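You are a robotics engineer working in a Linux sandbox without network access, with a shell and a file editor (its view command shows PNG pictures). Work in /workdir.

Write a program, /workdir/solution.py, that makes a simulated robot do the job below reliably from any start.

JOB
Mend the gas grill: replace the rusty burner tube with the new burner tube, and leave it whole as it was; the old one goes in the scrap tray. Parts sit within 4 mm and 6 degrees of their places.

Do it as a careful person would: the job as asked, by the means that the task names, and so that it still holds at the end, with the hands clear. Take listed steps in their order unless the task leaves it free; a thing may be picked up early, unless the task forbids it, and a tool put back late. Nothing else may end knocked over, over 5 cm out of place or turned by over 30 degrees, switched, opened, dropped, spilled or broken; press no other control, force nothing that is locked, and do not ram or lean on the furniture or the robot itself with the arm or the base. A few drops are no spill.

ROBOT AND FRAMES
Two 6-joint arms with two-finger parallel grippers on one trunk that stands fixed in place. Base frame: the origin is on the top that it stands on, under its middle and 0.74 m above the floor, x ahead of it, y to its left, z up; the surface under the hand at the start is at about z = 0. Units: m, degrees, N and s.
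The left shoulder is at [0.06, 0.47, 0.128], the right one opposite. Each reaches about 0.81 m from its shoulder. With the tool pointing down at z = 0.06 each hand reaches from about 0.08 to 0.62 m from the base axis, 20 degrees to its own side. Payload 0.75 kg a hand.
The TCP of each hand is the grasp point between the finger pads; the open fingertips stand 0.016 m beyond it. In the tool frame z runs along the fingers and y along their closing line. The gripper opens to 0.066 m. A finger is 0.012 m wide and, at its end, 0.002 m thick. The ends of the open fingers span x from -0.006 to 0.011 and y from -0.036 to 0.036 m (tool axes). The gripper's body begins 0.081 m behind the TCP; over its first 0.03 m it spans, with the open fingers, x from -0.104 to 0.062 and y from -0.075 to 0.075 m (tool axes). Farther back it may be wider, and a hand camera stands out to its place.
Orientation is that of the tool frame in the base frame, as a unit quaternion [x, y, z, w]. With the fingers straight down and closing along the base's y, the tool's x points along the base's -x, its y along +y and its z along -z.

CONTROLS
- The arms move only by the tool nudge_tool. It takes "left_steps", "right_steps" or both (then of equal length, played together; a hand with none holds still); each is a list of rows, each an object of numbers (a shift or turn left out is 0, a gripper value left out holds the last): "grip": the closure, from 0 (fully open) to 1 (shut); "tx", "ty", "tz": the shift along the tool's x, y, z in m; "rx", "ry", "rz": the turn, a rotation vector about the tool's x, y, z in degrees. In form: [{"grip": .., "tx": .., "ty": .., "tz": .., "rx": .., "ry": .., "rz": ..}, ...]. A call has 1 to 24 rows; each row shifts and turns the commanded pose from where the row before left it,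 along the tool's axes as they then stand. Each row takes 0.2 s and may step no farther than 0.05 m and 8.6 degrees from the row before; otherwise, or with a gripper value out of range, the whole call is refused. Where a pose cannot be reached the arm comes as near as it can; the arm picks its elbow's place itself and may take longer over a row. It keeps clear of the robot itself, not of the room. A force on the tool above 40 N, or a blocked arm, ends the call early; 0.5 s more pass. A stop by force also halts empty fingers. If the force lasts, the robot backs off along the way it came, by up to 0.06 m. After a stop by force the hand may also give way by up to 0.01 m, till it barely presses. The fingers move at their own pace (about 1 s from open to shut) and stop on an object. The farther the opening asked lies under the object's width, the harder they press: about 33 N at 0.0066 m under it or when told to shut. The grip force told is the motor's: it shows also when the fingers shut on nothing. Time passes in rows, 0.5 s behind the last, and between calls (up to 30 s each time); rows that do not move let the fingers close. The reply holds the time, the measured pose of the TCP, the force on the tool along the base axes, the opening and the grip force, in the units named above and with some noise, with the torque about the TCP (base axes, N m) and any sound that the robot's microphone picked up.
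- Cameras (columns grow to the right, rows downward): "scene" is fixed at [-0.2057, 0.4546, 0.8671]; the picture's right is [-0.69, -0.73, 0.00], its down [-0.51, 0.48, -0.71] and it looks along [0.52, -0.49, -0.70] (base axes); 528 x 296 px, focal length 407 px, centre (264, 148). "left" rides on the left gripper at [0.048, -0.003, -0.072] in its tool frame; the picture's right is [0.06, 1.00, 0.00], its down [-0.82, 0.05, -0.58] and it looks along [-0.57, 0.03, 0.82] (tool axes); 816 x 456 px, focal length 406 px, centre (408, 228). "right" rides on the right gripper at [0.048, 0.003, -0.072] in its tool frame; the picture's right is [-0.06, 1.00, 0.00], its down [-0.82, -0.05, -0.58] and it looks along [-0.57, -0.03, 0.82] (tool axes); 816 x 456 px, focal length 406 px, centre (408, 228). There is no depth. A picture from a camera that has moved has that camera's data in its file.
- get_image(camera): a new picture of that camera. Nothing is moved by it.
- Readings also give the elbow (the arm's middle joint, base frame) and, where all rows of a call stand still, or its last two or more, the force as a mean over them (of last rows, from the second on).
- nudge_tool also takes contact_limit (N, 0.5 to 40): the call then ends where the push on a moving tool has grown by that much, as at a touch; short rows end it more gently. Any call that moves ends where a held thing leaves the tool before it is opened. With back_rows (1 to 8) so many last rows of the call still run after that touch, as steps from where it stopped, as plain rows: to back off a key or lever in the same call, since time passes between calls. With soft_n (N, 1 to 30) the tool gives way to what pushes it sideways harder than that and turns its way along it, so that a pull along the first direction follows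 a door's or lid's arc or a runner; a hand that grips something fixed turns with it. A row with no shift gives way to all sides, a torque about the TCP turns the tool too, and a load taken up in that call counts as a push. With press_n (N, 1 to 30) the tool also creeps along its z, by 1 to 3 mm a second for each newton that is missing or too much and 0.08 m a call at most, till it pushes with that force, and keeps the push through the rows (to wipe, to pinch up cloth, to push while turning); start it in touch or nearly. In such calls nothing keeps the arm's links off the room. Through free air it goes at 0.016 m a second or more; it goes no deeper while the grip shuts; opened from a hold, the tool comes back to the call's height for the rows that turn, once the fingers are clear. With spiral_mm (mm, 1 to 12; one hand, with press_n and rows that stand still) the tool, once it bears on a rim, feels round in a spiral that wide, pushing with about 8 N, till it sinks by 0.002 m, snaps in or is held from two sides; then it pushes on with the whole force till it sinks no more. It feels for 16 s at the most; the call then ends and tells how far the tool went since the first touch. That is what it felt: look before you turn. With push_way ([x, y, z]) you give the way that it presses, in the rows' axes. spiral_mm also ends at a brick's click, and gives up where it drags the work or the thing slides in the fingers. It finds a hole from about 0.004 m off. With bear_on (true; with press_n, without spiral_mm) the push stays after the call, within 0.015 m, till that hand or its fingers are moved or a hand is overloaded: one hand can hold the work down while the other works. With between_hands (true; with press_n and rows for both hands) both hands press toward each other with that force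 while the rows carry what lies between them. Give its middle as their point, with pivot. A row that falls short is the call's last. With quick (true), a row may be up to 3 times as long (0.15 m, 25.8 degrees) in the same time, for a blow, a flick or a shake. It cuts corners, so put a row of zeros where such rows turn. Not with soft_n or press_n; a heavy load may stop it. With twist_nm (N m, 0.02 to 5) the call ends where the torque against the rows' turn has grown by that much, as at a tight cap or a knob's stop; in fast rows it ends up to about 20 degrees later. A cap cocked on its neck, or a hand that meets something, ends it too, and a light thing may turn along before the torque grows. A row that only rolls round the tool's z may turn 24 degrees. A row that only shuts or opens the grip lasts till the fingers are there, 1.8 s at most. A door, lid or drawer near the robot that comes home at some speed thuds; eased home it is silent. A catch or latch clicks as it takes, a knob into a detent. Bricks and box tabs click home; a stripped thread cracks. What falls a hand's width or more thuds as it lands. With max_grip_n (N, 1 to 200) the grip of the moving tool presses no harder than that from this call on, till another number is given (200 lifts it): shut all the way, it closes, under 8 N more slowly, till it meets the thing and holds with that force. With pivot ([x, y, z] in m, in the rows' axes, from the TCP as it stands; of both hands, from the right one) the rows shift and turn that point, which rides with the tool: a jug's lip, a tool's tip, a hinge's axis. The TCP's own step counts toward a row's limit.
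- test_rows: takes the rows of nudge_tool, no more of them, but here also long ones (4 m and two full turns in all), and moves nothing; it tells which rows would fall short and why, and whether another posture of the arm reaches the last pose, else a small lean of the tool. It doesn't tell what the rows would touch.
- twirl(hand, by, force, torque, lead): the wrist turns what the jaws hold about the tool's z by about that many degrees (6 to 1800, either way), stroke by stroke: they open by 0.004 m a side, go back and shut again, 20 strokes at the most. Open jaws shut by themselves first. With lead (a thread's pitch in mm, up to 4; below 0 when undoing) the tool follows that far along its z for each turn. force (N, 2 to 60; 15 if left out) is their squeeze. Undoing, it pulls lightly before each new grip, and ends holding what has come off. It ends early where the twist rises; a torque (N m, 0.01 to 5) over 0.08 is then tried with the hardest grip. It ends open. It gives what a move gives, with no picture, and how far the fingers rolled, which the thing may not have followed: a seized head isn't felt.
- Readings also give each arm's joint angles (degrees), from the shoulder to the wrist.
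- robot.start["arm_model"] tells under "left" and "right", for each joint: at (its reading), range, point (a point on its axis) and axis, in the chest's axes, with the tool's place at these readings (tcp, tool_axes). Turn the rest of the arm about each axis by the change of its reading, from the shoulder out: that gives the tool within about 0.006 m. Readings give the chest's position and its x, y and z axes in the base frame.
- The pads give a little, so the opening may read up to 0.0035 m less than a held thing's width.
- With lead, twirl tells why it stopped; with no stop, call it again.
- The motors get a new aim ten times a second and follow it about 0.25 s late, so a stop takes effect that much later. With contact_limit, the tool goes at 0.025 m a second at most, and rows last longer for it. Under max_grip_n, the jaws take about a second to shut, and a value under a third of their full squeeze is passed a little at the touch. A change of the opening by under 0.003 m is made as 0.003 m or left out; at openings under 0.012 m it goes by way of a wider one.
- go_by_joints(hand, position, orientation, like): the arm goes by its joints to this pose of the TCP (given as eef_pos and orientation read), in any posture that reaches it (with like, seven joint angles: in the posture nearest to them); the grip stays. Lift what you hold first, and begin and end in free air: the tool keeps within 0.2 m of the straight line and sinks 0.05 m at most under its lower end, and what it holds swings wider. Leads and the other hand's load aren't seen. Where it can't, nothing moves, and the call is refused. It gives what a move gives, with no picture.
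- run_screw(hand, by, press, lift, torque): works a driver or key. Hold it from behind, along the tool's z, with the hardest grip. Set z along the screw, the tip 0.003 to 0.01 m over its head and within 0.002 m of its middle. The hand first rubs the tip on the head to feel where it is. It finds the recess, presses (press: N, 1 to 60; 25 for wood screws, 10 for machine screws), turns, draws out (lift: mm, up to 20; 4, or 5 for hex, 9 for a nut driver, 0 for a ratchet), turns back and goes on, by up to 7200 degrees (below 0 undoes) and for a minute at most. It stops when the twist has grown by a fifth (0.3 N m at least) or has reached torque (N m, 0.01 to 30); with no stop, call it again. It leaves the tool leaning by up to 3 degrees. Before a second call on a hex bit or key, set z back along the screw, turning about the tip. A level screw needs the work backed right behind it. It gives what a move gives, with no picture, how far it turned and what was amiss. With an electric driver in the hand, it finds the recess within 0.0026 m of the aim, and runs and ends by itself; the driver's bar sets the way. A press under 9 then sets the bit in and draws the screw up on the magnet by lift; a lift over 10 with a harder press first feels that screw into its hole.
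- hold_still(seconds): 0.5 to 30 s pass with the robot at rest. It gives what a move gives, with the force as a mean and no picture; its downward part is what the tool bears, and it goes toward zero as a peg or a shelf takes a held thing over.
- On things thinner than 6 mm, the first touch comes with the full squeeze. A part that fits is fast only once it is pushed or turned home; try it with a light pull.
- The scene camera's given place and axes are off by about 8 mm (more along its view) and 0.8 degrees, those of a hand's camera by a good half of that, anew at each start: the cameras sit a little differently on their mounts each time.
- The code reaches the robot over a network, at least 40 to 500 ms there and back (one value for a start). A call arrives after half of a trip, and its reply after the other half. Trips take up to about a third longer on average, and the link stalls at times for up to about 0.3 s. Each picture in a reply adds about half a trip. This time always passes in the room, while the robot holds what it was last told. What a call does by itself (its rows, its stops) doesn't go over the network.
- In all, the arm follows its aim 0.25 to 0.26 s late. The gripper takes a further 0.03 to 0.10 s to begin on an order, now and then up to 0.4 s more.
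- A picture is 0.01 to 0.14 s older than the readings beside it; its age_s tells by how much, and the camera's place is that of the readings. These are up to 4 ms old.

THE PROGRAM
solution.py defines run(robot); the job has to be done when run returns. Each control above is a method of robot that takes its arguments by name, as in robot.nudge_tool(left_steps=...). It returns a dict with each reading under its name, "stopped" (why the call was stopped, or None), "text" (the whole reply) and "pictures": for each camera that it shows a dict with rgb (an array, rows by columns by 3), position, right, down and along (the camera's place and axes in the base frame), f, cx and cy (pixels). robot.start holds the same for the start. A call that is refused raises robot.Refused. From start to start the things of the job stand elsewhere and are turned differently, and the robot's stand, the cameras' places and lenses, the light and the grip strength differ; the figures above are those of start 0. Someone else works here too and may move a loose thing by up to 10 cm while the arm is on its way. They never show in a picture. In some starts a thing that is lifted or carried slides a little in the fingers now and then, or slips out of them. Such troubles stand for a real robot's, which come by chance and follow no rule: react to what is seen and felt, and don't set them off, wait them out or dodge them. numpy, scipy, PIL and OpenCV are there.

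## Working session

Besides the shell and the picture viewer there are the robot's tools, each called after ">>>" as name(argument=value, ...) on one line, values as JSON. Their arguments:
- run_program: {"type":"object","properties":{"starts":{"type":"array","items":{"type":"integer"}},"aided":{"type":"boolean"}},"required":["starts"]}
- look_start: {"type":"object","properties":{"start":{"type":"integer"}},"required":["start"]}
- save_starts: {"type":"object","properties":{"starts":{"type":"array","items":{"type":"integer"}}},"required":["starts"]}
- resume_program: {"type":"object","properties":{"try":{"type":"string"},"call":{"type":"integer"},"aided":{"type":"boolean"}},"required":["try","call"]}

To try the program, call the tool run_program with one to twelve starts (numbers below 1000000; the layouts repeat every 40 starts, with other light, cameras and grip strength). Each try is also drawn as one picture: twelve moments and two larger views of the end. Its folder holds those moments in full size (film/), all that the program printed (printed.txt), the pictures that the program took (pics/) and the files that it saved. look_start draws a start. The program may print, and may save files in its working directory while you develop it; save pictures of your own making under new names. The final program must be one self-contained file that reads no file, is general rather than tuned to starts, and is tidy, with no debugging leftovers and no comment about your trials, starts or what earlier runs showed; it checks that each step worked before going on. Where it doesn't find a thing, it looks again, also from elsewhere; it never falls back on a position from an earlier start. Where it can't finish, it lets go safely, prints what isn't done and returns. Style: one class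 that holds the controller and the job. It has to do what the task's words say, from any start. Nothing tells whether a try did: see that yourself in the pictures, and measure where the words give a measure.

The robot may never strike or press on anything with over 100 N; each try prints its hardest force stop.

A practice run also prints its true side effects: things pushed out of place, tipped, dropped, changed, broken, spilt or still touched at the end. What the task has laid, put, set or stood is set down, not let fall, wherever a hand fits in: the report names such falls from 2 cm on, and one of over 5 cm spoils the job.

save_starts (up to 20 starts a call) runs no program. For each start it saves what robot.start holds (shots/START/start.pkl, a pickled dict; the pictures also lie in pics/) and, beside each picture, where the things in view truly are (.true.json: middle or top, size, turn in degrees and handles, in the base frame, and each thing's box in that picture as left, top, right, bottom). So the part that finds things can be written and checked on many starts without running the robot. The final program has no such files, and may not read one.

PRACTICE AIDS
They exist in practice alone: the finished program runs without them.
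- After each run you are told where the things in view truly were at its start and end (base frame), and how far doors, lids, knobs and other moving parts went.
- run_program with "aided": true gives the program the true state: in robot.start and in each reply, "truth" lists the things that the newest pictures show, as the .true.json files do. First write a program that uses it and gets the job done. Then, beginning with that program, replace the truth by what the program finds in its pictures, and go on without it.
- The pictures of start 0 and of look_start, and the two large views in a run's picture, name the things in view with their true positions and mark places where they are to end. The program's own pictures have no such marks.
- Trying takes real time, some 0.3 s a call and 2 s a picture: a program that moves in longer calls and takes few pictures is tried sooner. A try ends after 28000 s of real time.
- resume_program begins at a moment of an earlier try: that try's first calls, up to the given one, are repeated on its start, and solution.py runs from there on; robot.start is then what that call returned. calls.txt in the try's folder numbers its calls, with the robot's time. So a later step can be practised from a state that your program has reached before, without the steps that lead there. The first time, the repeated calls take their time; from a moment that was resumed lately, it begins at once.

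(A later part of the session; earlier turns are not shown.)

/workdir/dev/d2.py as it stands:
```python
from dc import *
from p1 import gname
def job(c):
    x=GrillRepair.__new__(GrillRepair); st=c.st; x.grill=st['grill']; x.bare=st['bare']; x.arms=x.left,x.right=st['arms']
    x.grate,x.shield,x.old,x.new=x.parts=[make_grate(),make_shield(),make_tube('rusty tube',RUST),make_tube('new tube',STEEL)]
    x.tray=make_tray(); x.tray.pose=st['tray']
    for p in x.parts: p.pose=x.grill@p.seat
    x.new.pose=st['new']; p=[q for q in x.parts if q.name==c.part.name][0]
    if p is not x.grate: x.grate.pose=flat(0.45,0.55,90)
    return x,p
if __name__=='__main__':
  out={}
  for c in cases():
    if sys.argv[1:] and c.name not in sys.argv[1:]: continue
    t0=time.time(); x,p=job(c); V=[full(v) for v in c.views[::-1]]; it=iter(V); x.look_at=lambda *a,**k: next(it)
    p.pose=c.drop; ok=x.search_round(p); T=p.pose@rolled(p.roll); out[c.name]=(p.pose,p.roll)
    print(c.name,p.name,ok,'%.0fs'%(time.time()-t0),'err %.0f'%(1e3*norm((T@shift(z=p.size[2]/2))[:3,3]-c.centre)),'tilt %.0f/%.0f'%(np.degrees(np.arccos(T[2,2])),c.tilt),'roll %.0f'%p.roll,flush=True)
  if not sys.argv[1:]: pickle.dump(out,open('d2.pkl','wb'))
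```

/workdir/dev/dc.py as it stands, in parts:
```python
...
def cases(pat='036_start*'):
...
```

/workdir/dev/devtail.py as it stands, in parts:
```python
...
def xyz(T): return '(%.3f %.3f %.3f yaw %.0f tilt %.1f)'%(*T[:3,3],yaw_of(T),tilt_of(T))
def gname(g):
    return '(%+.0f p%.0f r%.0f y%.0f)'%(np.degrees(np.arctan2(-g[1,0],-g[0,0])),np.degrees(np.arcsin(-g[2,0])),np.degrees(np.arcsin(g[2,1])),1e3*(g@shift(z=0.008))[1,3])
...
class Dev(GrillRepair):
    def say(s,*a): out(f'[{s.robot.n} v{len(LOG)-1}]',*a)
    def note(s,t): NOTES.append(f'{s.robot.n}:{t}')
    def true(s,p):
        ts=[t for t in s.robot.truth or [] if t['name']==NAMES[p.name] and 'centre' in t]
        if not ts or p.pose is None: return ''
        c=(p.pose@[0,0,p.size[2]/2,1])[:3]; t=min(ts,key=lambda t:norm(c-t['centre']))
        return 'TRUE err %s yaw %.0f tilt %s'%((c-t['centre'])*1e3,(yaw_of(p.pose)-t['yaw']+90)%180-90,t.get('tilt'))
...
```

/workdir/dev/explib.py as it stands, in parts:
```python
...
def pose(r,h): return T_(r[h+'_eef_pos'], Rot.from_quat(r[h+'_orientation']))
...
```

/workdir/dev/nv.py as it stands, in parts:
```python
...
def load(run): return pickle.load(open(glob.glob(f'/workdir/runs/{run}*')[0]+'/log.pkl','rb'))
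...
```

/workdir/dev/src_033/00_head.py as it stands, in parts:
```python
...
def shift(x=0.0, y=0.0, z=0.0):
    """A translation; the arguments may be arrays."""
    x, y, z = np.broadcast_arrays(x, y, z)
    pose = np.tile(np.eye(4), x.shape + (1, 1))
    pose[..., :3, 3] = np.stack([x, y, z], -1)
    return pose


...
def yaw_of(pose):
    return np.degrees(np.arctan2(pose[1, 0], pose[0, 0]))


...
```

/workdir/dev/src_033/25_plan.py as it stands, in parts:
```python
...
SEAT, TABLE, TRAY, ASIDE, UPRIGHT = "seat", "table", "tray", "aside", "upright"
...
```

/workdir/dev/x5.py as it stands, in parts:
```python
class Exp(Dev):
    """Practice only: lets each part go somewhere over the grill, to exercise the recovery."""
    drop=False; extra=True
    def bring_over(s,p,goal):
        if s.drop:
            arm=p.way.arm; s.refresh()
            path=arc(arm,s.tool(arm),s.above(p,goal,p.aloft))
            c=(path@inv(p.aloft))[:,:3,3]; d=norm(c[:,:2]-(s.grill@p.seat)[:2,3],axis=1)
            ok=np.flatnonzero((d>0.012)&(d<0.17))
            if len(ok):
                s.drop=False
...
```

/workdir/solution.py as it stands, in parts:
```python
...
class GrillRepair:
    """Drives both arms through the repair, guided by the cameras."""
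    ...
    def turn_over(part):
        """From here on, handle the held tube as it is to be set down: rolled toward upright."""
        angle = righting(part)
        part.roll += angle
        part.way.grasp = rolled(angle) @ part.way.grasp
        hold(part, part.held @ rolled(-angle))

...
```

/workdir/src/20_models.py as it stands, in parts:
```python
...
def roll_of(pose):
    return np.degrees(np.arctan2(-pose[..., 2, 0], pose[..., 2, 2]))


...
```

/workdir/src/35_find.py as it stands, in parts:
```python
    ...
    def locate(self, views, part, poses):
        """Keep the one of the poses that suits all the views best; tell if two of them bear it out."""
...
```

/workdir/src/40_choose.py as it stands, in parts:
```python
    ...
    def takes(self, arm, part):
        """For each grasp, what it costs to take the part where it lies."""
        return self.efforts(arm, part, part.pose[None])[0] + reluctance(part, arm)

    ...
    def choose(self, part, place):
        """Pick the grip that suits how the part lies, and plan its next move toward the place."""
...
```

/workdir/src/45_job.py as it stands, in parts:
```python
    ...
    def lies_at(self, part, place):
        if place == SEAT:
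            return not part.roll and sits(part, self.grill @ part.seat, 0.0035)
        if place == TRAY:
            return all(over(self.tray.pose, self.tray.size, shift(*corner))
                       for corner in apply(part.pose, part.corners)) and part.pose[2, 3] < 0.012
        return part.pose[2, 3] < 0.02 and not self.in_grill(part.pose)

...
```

```bash
cd /workdir/dev; sleep 20; tail -2 d2.txt; cat > d3.py <<'E'
from d2 import *
R=pickle.load(open('d2.pkl','rb'))
for c in cases():
    if sys.argv[1:] and c.name not in sys.argv[1:]: continue
    x,p=job(c); p.pose,p.roll=R[c.name]; t0=time.time()
    place={'grate':TABLE,'heat shield':TABLE,'rusty tube':TRAY,'new tube':SEAT}[p.name]
    if c.name=='122:116': place=SEAT
    L=inv(x.grill@shift(0.084))@p.pose
    s='%s %s at %s yaw %.0f roll %.0f slope %.0f R%.0f | '%(c.name,p.name[:3],(1e3*L[:3,3]).round(),yaw_of(L),roll_of(p.pose),np.degrees(np.arcsin(p.pose[2,1])),p.roll)
    if x.lies_at(p,place): print(s,'lies'); continue
    w=x.choose(p,place); T=p.pose@w.grasp
    print(s,w.place,w.arm.name,'%.1f'%w.cost,'w%.3f'%p.width,gname(w.grasp),'tooltilt %.0f'%np.degrees(np.arccos(-T[2,2])),'take %.1f'%min(x.takes(a,p).min() for a in x.arms),'%.0fs'%(time.time()-t0),flush=True)
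E
python d3.py
```

```text
149:23 grate True 21s err 2 tilt 39/39 roll 0
149:31 heat shield True 25s err 2 tilt 19/19 roll 0
122:23 gra at [-62.  24. 117.] yaw 17 roll 3 slope 3 R0 |  table left 2.6 w0.048 (-0 p8 r0 y0) tooltilt 6 take 0.1 1s
122:38 hea at [ -45. -184.    0.] yaw -69 roll -0 slope 0 R152 |  lies
122:47 rus at [ -4. -14.  35.] yaw -43 roll 1 slope -0 R0 |  table left 7.8 w0.021 (+90 p0 r0 y-8) tooltilt 1 take 0.1 3s
122:87 new at [  1. -15.  35.] yaw -40 roll 0 slope -0 R0 |  seat left 0.5 w0.021 (+90 p0 r0 y-0) tooltilt 1 take 0.2 0s
122:116 gra at [-92.  34. 115.] yaw 30 roll -1 slope 0 R0 |  seat left 0.3 w0.048 (-0 p8 r0 y0) tooltilt 9 take 0.0 0s
124:23 gra at [-102.   49.  115.] yaw 10 roll 0 slope 1 R0 |  table left 2.3 w0.048 (-0 p16 r0 y0) tooltilt 16 take 0.4 1s
124:40 hea at [ 29. -39.  94.] yaw 13 roll 6 slope -23 R0 |  table right 3.2 w0.056 (+90 p21 r0 y-14) tooltilt 6 take 2.4 0s
126:23 gra at [-67.   3. 116.] yaw 10 roll -0 slope -0 R0 |  table left 1.1 w0.048 (-0 p16 r0 y0) tooltilt 16 take 0.4 1s
126:38 hea at [23.  1. 56.] yaw -10 roll 37 slope 2 R0 |  table right 6.5 w0.028 (+180 p-30 r0 y0) tooltilt 7 take 6.1 1s
128:23 gra at [135. -28.  66.] yaw 19 roll 46 slope 9 R0 |  table right 4.2 w0.048 (-1 p16 r5 y0) tooltilt 33 take 2.9 1s
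131:23 gra at [-35.  17. 127.] yaw 10 roll -0 slope 1 R0 |  table left 2.8 w0.048 (-0 p8 r0 y0) tooltilt 8 take 0.1 1s
131:38 hea at [ 78.  33. 118.] yaw 6 roll 25 slope -0 R0 |  table right 2.1 w0.056 (+90 p0 r0 y-0) tooltilt 25 take 1.0 0s
134:24 gra at [-48.  29. 122.] yaw 16 roll 1 slope -3 R0 |  table left 2.7 w0.048 (-0 p8 r0 y0) tooltilt 8 take 0.1 1s
134:39 hea at [ -28. -215.    2.] yaw -94 roll -0 slope 0 R156 |  lies
134:48 rus at [-38. -22.  65.] yaw -14 roll 0 slope -27 R181 |  table left 4.6 w0.021 (+89 p14 r3 y-0) tooltilt 14 take 0.2 6s
136:23 gra at [-86. -13. 124.] yaw 19 roll 9 slope 3 R0 |  table left 0.4 w0.048 (-0 p8 r0 y0) tooltilt 3 take 0.2 1s
136:39 hea at [-6. -1. 54.] yaw -7 roll 16 slope -7 R0 |  table left 6.4 w0.028 (+180 p-20 r0 y0) tooltilt 8 take 5.8 1s
139:23 gra at [-63.  72. 116.] yaw 18 roll -0 slope 1 R0 |  table left 2.8 w0.048 (-0 p16 r0 y0) tooltilt 16 take 0.3 1s
139:38 hea at [  4. -39.  95.] yaw 2 roll 1 slope -24 R0 |  table left 7.7 w0.028 (-0 p20 r0 y0) tooltilt 30 take 5.9 1s
140:24 gra at [-63.   4. 117.] yaw 15 roll -0 slope -0 R0 |  table left 1.8 w0.048 (-0 p16 r0 y0) tooltilt 16 take 0.4 1s
140:39 hea at [147.  23.   1.] yaw 14 roll 0 slope 0 R205 |  lies
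140:53 rus at [38. 38. 90.] yaw -23 roll 0 slope 35 R-91 |  tray right 0.2 w0.021 (-90 p14 r0 y0) tooltilt 21 take 0.2 0s
142:23 gra at [  -9. -175.   66.] yaw 0 roll 0 slope 41 R0 |  table right 4.6 w0.048 (+180 p0 r0 y-22) tooltilt 41 take 2.7 1s
143:23 gra at [-38.  13. 121.] yaw 7 roll 2 slope -2 R0 |  table left 3.5 w0.048 (-0 p24 r0 y0) tooltilt 22 take 0.6 1s
149:23 gra at [156. -74.  62.] yaw 68 roll 0 slope 39 R0 |  table right 4.8 w0.048 (+179 p16 r5 y-0) tooltilt 37 take 1.5 1s
149:31 hea at [11. 15. 93.] yaw 1 roll -0 slope 19 R0 |  table right 1.9 w0.056 (-90 p14 r0 y1) tooltilt 5 take 0.1 0s
```

```bash
cd /workdir; sed -i 's/drop=False; extra=True/drop=False; extra=False/' dev/x5.py; cat >> dev/devtail.py <<'E'
def _locate(s,views,p,poses):
    r=GrillRepair.locate(s,views,p,poses); s.say('locate',p.name,r,(xyz(p.pose)+' roll %.0f'%p.roll) if r else '',s.true(p) if r else ''); s.note('loc '+p.name[:3]+('' if r else ' NO')); return r
Dev.locate=_locate
def _over(s,p):
    s.note('turn '+p.name[:3]); GrillRepair.turn_over(p)
Dev.turn_over=_over
E
cat src/*.py dev/devtail.py dev/x5.py > solution.py; python -c "import solution"
```

```text
(no output)
```

>>> run_program(starts=[122,124,126,128,131,134], aided=true)

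```text
start 122: the program ran to its end; ended at 3031 s after 1273 calls; force stops 0; side effects: none; picture: runs/037_start122/film.png
truly, at the start (base frame, m): gas grill middle [0.355, 0.182, 0.064], turned -85.0 degrees; burner tube middle [0.37, 0.267, 0.058], turned -85.0 degrees; heat shield middle [0.366, 0.267, 0.088], turned -85.0 degrees; grill grate middle [0.366, 0.267, 0.116], turned -85.0 degrees; burner tube middle [0.305, -0.112, 0.013], turned -76.0 degrees; heat shield middle [0.38, 0.1, 0.088], turned -85.0 degrees; grill grate middle [0.38, 0.1, 0.116], turned -85.0 degrees; rusty burner tube middle [0.384, 0.1, 0.058], turned -85.0 degrees; scrap tray top [0.35, -0.285, 0.004], turned -90.0 degrees; scrap tray middle [0.35, -0.285, 0.014], turned -90.0 degrees
truly, at the end (base frame, m): gas grill middle [0.355, 0.182, 0.064], turned -85.0 degrees; burner tube middle [0.37, 0.267, 0.058], turned -85.0 degrees; heat shield middle [0.366, 0.267, 0.088], turned -85.0 degrees; grill grate middle [0.367, 0.267, 0.116], turned -85.0 degrees; burner tube middle [0.138, -0.175, 0.013], turned -177.0 degrees; heat shield middle [0.383, 0.099, 0.088], turned -85.0 degrees; grill grate middle [0.379, 0.101, 0.116], turned -85.0 degrees; rusty burner tube middle [0.348, -0.279, 0.017], turned 91.0 degrees; scrap tray top [0.35, -0.285, 0.004], turned -90.0 degrees; scrap tray middle [0.35, -0.285, 0.014], turned -90.0 degrees
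DONE calls 1273 views 272 t 3031.3 real 3740 cpu 758 | 78:DROP gra, 91:loc gra, 121:ok, 140:DROP hea, 146:unseen hea, 153:loc hea, !169:stopped in row 11 (left , !191:stopped in row 11 (left , !214:stopped in row 11 (left , 234:blind hea, !236:stopped in row 10 (left , 250:unseen hea, 272:blind hea, !274:stopped in row 10 (left , 287:unseen hea, !309:stopped in row 9 (left h, !330:stopped in row 8 (left h, !349:stopped in row 11 (left , 389:ok, 414:DROP rus, 427:loc rus, 465:ok, !516:stopped in row 14 (left , 530:loc new, 569:unseen new, 580:loc new, 599:turn new, 613:unseen new, 667:turn new,

start 124: the program ran to its end; ended at 1975 s after 858 calls; force stops 0; side effects: none; picture: runs/037_start124/film.png
truly, at the start (base frame, m): gas grill middle [0.382, 0.055, 0.064], turned -67.0 degrees; burner tube middle [0.37, 0.141, 0.058], turned -67.0 degrees; heat shield middle [0.366, 0.139, 0.088], turned -67.0 degrees; grill grate middle [0.366, 0.139, 0.116], turned -67.0 degrees; burner tube middle [0.409, -0.239, 0.013], turned 80.0 degrees; heat shield middle [0.432, -0.015, 0.088], turned -67.0 degrees; grill grate middle [0.432, -0.015, 0.116], turned -67.0 degrees; rusty burner tube middle [0.436, -0.014, 0.058], turned -67.0 degrees; scrap tray top [0.35, -0.435, 0.004], turned -90.0 degrees; scrap tray middle [0.35, -0.435, 0.014], turned -90.0 degrees
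truly, at the end (base frame, m): gas grill middle [0.382, 0.055, 0.064], turned -67.0 degrees; burner tube middle [0.37, 0.141, 0.058], turned -67.0 degrees; heat shield middle [0.366, 0.139, 0.088], turned -67.0 degrees; grill grate middle [0.366, 0.139, 0.116], turned -67.0 degrees; burner tube middle [0.42, -0.314, 0.013], turned 90.0 degrees; heat shield middle [0.156, -0.253, 0.013], turned -14.0 degrees; grill grate middle [0.171, 0.143, 0.065], turned -31.0 degrees; rusty burner tube middle [0.39, -0.061, 0.091], turned 143.0 degrees; scrap tray top [0.35, -0.435, 0.004], turned -90.0 degrees; scrap tray middle [0.35, -0.435, 0.014], turned -90.0 degrees; leaflet middle [0.638, -0.428, 0.133], turned -91.0 degrees
DONE calls 858 views 193 t 1974.7 real 2400 cpu 534 | 79:DROP gra, 91:loc gra, 126:ok, !141:stopped in row 10 (right, 171:DROP hea, 177:unseen hea, 183:loc hea, 220:ok, 247:DROP rus, 253:unseen rus, 260:loc rus, !281:stopped in row 8 (right , 287:unseen rus, 294:loc rus NO, 297:unseen rus, 300:unseen rus, 303:unseen rus, 306:unseen rus, 311:unseen rus, 314:unseen rus, 317:unseen rus, 320:unseen rus, 320:STUCK, 336:drag new, !441:stopped in row 12 (right, 708:STUCK, !725:stopped in row 14 (right, 731:STUCK, 733:ok, 733:STUCK, 752:DROP gra, 765:loc gra, 798:blind gra, 798:slide2, 798:noseat gra,

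start 126: the program ran to its end; ended at 1789 s after 778 calls; force stops 0; side effects: none; picture: runs/037_start126/film.png
truly, at the start (base frame, m): gas grill middle [0.274, 0.021, 0.064], turned -115.0 degrees; burner tube middle [0.329, 0.088, 0.058], turned -115.0 degrees; heat shield middle [0.325, 0.09, 0.088], turned -115.0 degrees; grill grate middle [0.325, 0.09, 0.116], turned -115.0 degrees; burner tube middle [0.41, -0.292, 0.013], turned 88.0 degrees; heat shield middle [0.255, -0.063, 0.088], turned -115.0 degrees; grill grate middle [0.255, -0.063, 0.116], turned -115.0 degrees; rusty burner tube middle [0.259, -0.064, 0.058], turned -115.0 degrees; scrap tray top [0.35, -0.385, 0.004], turned -90.0 degrees; scrap tray middle [0.35, -0.385, 0.014], turned -90.0 degrees
truly, at the end (base frame, m): gas grill middle [0.274, 0.021, 0.064], turned -115.0 degrees; burner tube middle [0.329, 0.088, 0.058], turned -115.0 degrees; heat shield middle [0.325, 0.09, 0.088], turned -115.0 degrees; grill grate middle [0.326, 0.089, 0.116], turned -114.0 degrees; burner tube middle [0.259, -0.065, 0.058], turned -115.0 degrees; heat shield middle [0.34, -0.201, 0.012], turned 80.0 degrees; grill grate middle [0.255, -0.062, 0.116], turned -115.0 degrees; rusty burner tube middle [0.351, -0.382, 0.017], turned 91.0 degrees; scrap tray top [0.35, -0.385, 0.004], turned -90.0 degrees; scrap tray middle [0.35, -0.385, 0.014], turned -90.0 degrees
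DONE calls 778 views 164 t 1788.9 real 2109 cpu 455 | 84:DROP gra, 97:loc gra, !114:stopped in row 16 (left , 127:loc gra, 127:ok, 148:DROP hea, 161:loc hea, 190:ok, 212:DROP rus, 218:unseen rus, 225:loc rus, 268:ok, !282:stopped in row 11 (right, 295:loc new, 327:unseen new, !344:stopped in row 21 (right, 357:loc new, 403:DROP new, 416:loc new, 473:turn new, 486:unseen new, !503:stopped in row 9 (left h, 525:turn new, 537:unseen new, 577:ok, 600:DROP hea, 606:unseen hea, 613:loc hea, 624:nogrip hea, 637:nogrip hea, 652:nogrip hea, 666:nogrip hea, 680:nogrip hea, 695:nogrip hea, 699:STUCK, 701

start 128: the program ran to its end; ended at 768 s after 262 calls; force stops 0; side effects: none; picture: runs/037_start128/film.png
truly, at the start (base frame, m): gas grill middle [0.426, 0.098, 0.064], turned -126.0 degrees; burner tube middle [0.493, 0.153, 0.058], turned -126.0 degrees; heat shield middle [0.49, 0.155, 0.088], turned -126.0 degrees; grill grate middle [0.49, 0.155, 0.116], turned -126.0 degrees; burner tube middle [0.336, -0.248, 0.013], turned 88.0 degrees; heat shield middle [0.391, 0.019, 0.088], turned -126.0 degrees; grill grate middle [0.391, 0.019, 0.116], turned -126.0 degrees; rusty burner tube middle [0.394, 0.017, 0.058], turned -126.0 degrees; scrap tray top [0.293, -0.35, 0.004], turned -93.0 degrees; scrap tray middle [0.293, -0.35, 0.014], turned -93.0 degrees
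truly, at the end (base frame, m): gas grill middle [0.426, 0.098, 0.064], turned -126.0 degrees; burner tube middle [0.493, 0.153, 0.058], turned -126.0 degrees; heat shield middle [0.49, 0.155, 0.088], turned -126.0 degrees; grill grate middle [0.49, 0.155, 0.116], turned -126.0 degrees; burner tube middle [0.336, -0.248, 0.013], turned 88.0 degrees; heat shield middle [0.331, 0.409, 0.013], turned -60.0 degrees; grill grate middle [0.163, -0.145, 0.009], turned 134.0 degrees; rusty burner tube middle [0.362, -0.025, 0.047], turned -122.0 degrees; scrap tray top [0.293, -0.35, 0.004], turned -93.0 degrees; scrap tray middle [0.293, -0.35, 0.014], turned -93.0 degrees
DONE calls 262 views 60 t 768.0 real 969 cpu 230 | 86:DROP gra, 92:unseen gra, 99:loc gra, 131:ok, 154:DROP hea, 167:loc hea, 197:ok, 220:DROP rus, 227:unseen rus, 234:loc rus NO, 237:unseen rus, 240:unseen rus, 243:unseen rus, 246:unseen rus, 251:unseen rus, 254:unseen rus, 257:unseen rus, 260:unseen rus, 260:STUCK

start 131: the program ran to its end; ended at 1645 s after 725 calls; force stops 1, the hardest at 41 N; side effects: none; picture: runs/037_start131/film.png
truly, at the start (base frame, m): gas grill middle [0.282, 0.123, 0.064], turned -95.0 degrees; burner tube middle [0.311, 0.205, 0.058], turned -95.0 degrees; heat shield middle [0.307, 0.206, 0.088], turned -95.0 degrees; grill grate middle [0.307, 0.206, 0.116], turned -95.0 degrees; burner tube middle [0.219, -0.202, 0.013], turned 92.0 degrees; heat shield middle [0.294, 0.038, 0.088], turned -95.0 degrees; grill grate middle [0.294, 0.038, 0.116], turned -95.0 degrees; rusty burner tube middle [0.298, 0.038, 0.058], turned -95.0 degrees; scrap tray top [0.35, -0.385, 0.004], turned -90.0 degrees; scrap tray middle [0.35, -0.385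, 0.014], turned -90.0 degrees
truly, at the end (base frame, m): gas grill middle [0.282, 0.123, 0.064], turned -95.0 degrees; burner tube middle [0.311, 0.205, 0.058], turned -95.0 degrees; heat shield middle [0.307, 0.206, 0.088], turned -95.0 degrees; grill grate middle [0.307, 0.206, 0.116], turned -95.0 degrees; burner tube middle [0.298, 0.038, 0.058], turned -95.0 degrees; heat shield middle [0.299, 0.105, 0.046], turned 82.0 degrees; grill grate middle [0.461, 0.58, 0.009], turned 91.0 degrees; rusty burner tube middle [0.345, -0.381, 0.017], turned -87.0 degrees; scrap tray top [0.35, -0.385, 0.004], turned -90.0 degrees; scrap tray middle [0.35, -0.385, 0.014], turned -90.0 degrees; leaflet middle [0.645, -0.449, 0.133], turned -80.0 degrees
DONE calls 725 views 155 t 1644.7 real 1872 cpu 357 | 78:DROP gra, 113:ok, 140:DROP hea, 146:unseen hea, 153:loc hea, !166:stopped in row 11 (right, 201:ok, 228:DROP rus, 244:loc rus, !267:stopped in row 9 (right , !287:stopped in row 6 (right , !305:stopped in row 8 (left h, 305:nogrip rus, 348:ok, 355:moved new, 361:moved new, !383:stopped in row 18 (right, 397:loc new, !413:stopped in row 8 (right , 440:DROP new, 453:loc new, 501:turn new, 514:unseen new, 589:ok, 609:DROP hea, 625:loc hea, 645:retreat hea, !682:stopped in row 12 (left , 688:unseen hea, 695:loc hea NO, 700:unseen hea, 703:un

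start 134: the program ran to its end; ended at 2269 s after 913 calls; force stops 2, the hardest at 48 N; side effects: none; picture: runs/037_start134/film.png
truly, at the start (base frame, m): gas grill middle [0.376, 0.225, 0.064], turned -70.0 degrees; burner tube middle [0.368, 0.311, 0.058], turned -70.0 degrees; heat shield middle [0.364, 0.31, 0.088], turned -70.0 degrees; grill grate middle [0.364, 0.31, 0.116], turned -70.0 degrees; burner tube middle [0.172, -0.091, 0.013], turned 95.0 degrees; heat shield middle [0.421, 0.152, 0.088], turned -70.0 degrees; grill grate middle [0.421, 0.152, 0.116], turned -70.0 degrees; rusty burner tube middle [0.425, 0.154, 0.058], turned -70.0 degrees; scrap tray top [0.35, -0.285, 0.004], turned -90.0 degrees; scrap tray middle [0.35, -0.285, 0.014], turned -90.0 degrees; leaflet middle [0.661, -0.334, 0.133], turned -98.0 degrees
truly, at the end (base frame, m): gas grill middle [0.376, 0.225, 0.064], turned -70.0 degrees; heat shield middle [0.364, 0.31, 0.088], turned -70.0 degrees; grill grate middle [0.365, 0.31, 0.116], turned -70.0 degrees; burner tube middle [0.426, 0.153, 0.058], turned -70.0 degrees; heat shield middle [0.062, 0.066, 0.012], turned 17.0 degrees; grill grate middle [0.422, 0.154, 0.116], turned -70.0 degrees; rusty burner tube middle [0.348, -0.282, 0.017], turned -90.0 degrees; scrap tray top [0.35, -0.285, 0.004], turned -90.0 degrees; scrap tray middle [0.35, -0.285, 0.014], turned -90.0 degrees; leaflet middle [0.661, -0.334, 0.133], turned -98.0 degrees
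DONE calls 913 views 181 t 2268.6 real 2421 cpu 436 | 83:DROP gra, 96:loc gra, 129:ok, 152:DROP hea, 158:unseen hea, 165:loc hea, 165:ok, 189:DROP rus, 202:loc rus, 271:ok, 296:DROP new, 302:unseen new, 309:loc new NO, 314:unseen new, 333:drag new, 387:turn new, 400:unseen new, 474:ok, 478:unseen hea, 481:unseen hea, 487:loc hea, !497:stopped in row 9 (left h, 497:nogrip hea, !513:stopped in row 7 (left h, 513:nogrip hea, 524:unseen hea, 541:nogrip hea, 558:nogrip hea, 577:nogrip hea, 594:nogrip hea, 604:unseen hea, 629:nogrip hea, 637:unseen hea, 657:nogrip hea, 674:nogrip hea, 683:unseen hea
```

```bash
cd /workdir; for s in 122 124 126 128 131 134; do tail -1 runs/037_start$s/log.txt | cut -c1-1500; echo; done; cat dev/w.sh; cat dev/sv.py
```

```text
DONE calls 1273 views 272 t 3031.3 real 3740 cpu 758 | 78:DROP gra, 91:loc gra, 121:ok, 140:DROP hea, 146:unseen hea, 153:loc hea, !169:stopped in row 11 (left , !191:stopped in row 11 (left , !214:stopped in row 11 (left , 234:blind hea, !236:stopped in row 10 (left , 250:unseen hea, 272:blind hea, !274:stopped in row 10 (left , 287:unseen hea, !309:stopped in row 9 (left h, !330:stopped in row 8 (left h, !349:stopped in row 11 (left , 389:ok, 414:DROP rus, 427:loc rus, 465:ok, !516:stopped in row 14 (left , 530:loc new, 569:unseen new, 580:loc new, 599:turn new, 613:unseen new, 667:turn new, 680:unseen new, 690:loc new, 742:turn new, 755:unseen new, 765:loc new, 772:moved new, 777:unseen new, 787:loc new, 793:moved new, 798:unseen new, 808:loc new, 840:STUCK, 856:drag hea, !878:stopped in row 14 (left , !902:stopped in row 16 (left , 934:DROP hea, 940:unseen hea, 947:loc hea, 987:ok, 1006:DROP hea, 1019:loc hea, 1049:unseen hea, 1052:ok, 1072:DROP hea, 1079:unseen hea, 1086:loc hea, 1108:retreat hea, !1140:stopped in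 row 17 (left , 1187:ok, 1209:DROP gra, 1222:loc gra, 1264:slide3, 1270:ok

DONE calls 858 views 193 t 1974.7 real 2400 cpu 534 | 79:DROP gra, 91:loc gra, 126:ok, !141:stopped in row 10 (right, 171:DROP hea, 177:unseen hea, 183:loc hea, 220:ok, 247:DROP rus, 253:unseen rus, 260:loc rus, !281:stopped in row 8 (right , 287:unseen rus, 294:loc rus NO, 297:unseen rus, 300:unseen rus, 303:unseen rus, 306:unseen rus, 311:unseen rus, 314:unseen rus, 317:unseen rus, 320:unseen rus, 320:STUCK, 336:drag new, !441:stopped in row 12 (right, 708:STUCK, !725:stopped in row 14 (right, 731:STUCK, 733:ok, 733:STUCK, 752:DROP gra, 765:loc gra, 798:blind gra, 798:slide2, 798:noseat gra, 798:retreat gra, !800:stopped in row 10 (left , 819:loc gra, !843:stopped in row 14 (left , 849:unseen gra, 855:loc gra, 855:STUCK

DONE calls 778 views 164 t 1788.9 real 2109 cpu 455 | 84:DROP gra, 97:loc gra, !114:stopped in row 16 (left , 127:loc gra, 127:ok, 148:DROP hea, 161:loc hea, 190:ok, 212:DROP rus, 218:unseen rus, 225:loc rus, 268:ok, !282:stopped in row 11 (right, 295:loc new, 327:unseen new, !344:stopped in row 21 (right, 357:loc new, 403:DROP new, 416:loc new, 473:turn new, 486:unseen new, !503:stopped in row 9 (left h, 525:turn new, 537:unseen new, 577:ok, 600:DROP hea, 606:unseen hea, 613:loc hea, 624:nogrip hea, 637:nogrip hea, 652:nogrip hea, 666:nogrip hea, 680:nogrip hea, 695:nogrip hea, 699:STUCK, 701:ok, 701:STUCK, 721:DROP gra, 737:loc gra, 769:slide2, 775:ok

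DONE calls 262 views 60 t 768.0 real 969 cpu 230 | 86:DROP gra, 92:unseen gra, 99:loc gra, 131:ok, 154:DROP hea, 167:loc hea, 197:ok, 220:DROP rus, 227:unseen rus, 234:loc rus NO, 237:unseen rus, 240:unseen rus, 243:unseen rus, 246:unseen rus, 251:unseen rus, 254:unseen rus, 257:unseen rus, 260:unseen rus, 260:STUCK

DONE calls 725 views 155 t 1644.7 real 1872 cpu 357 | 78:DROP gra, 113:ok, 140:DROP hea, 146:unseen hea, 153:loc hea, !166:stopped in row 11 (right, 201:ok, 228:DROP rus, 244:loc rus, !267:stopped in row 9 (right , !287:stopped in row 6 (right , !305:stopped in row 8 (left h, 305:nogrip rus, 348:ok, 355:moved new, 361:moved new, !383:stopped in row 18 (right, 397:loc new, !413:stopped in row 8 (right , 440:DROP new, 453:loc new, 501:turn new, 514:unseen new, 589:ok, 609:DROP hea, 625:loc hea, 645:retreat hea, !682:stopped in row 12 (left , 688:unseen hea, 695:loc hea NO, 700:unseen hea, 703:unseen hea, 706:unseen hea, 709:unseen hea, 714:unseen hea, 717:unseen hea, 720:unseen hea, 723:unseen hea, 723:STUCK

DONE calls 913 views 181 t 2268.6 real 2421 cpu 436 | 83:DROP gra, 96:loc gra, 129:ok, 152:DROP hea, 158:unseen hea, 165:loc hea, 165:ok, 189:DROP rus, 202:loc rus, 271:ok, 296:DROP new, 302:unseen new, 309:loc new NO, 314:unseen new, 333:drag new, 387:turn new, 400:unseen new, 474:ok, 478:unseen hea, 481:unseen hea, 487:loc hea, !497:stopped in row 9 (left h, 497:nogrip hea, !513:stopped in row 7 (left h, 513:nogrip hea, 524:unseen hea, 541:nogrip hea, 558:nogrip hea, 577:nogrip hea, 594:nogrip hea, 604:unseen hea, 629:nogrip hea, 637:unseen hea, 657:nogrip hea, 674:nogrip hea, 683:unseen hea, 683:STUCK, 689:unseen hea, 695:loc hea NO, 700:unseen hea, 703:unseen hea, 706:unseen hea, 709:unseen hea, 714:unseen hea, 717:ok, 723:unseen hea, 746:nogrip hea,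 754:unseen hea, 779:nogrip hea, 788:unseen hea, 793:unseen hea, 799:loc hea NO, 804:unseen hea, 807:unseen hea, 810:unseen hea, 813:unseen hea, 818:unseen hea, 821:unseen hea, 824:unseen hea, 827:unseen hea, 827:STUCK, 848:DROP gra, 861:loc gra, 904:slide3, 910:ok

# w.sh run from to
awk -v a=$2 -v b=$3 '{ if (match($0,/^\[[0-9]+/)) n=substr($0,2,RLENGTH-1)+0; else if ($1=="!") n=$2+0; if (n>=a && n<=b) print }' /workdir/runs/$1/log.txt | grep -v "lies_at .* False" | sed 's/; the commanded pose.*//; s/  */ /g' | cut -c1-${4:-200}
# usage: sv.py cols scale [m] [n] run:idx[,idx] ...
from nv import *
cols=int(sys.argv[1]); k=float(sys.argv[2]); ims=[]; cs=[(0,255,0),(255,0,255),(0,255,255),(255,128,0)]
for a in sys.argv[3:]:
    if ':' not in a: continue
    run,idx=a.split(':'); V=views(run)
    for i in map(int,idx.split(',')):
        v=full(V[i]); im=draw(v,[] if 'n' in sys.argv else [(f['model'],f['pose'],cs[j%4]) for j,f in enumerate(v.fits.values())],k,0.85,mask='m' in sys.argv)
        cv2.putText(im,f"{i} n{v.n} "+' '.join('%.2f'%f['share'] for f in v.fits.values()),(3,14),0,0.45,(255,255,0),1); ims.append(im)
mont(ims,cols)
```

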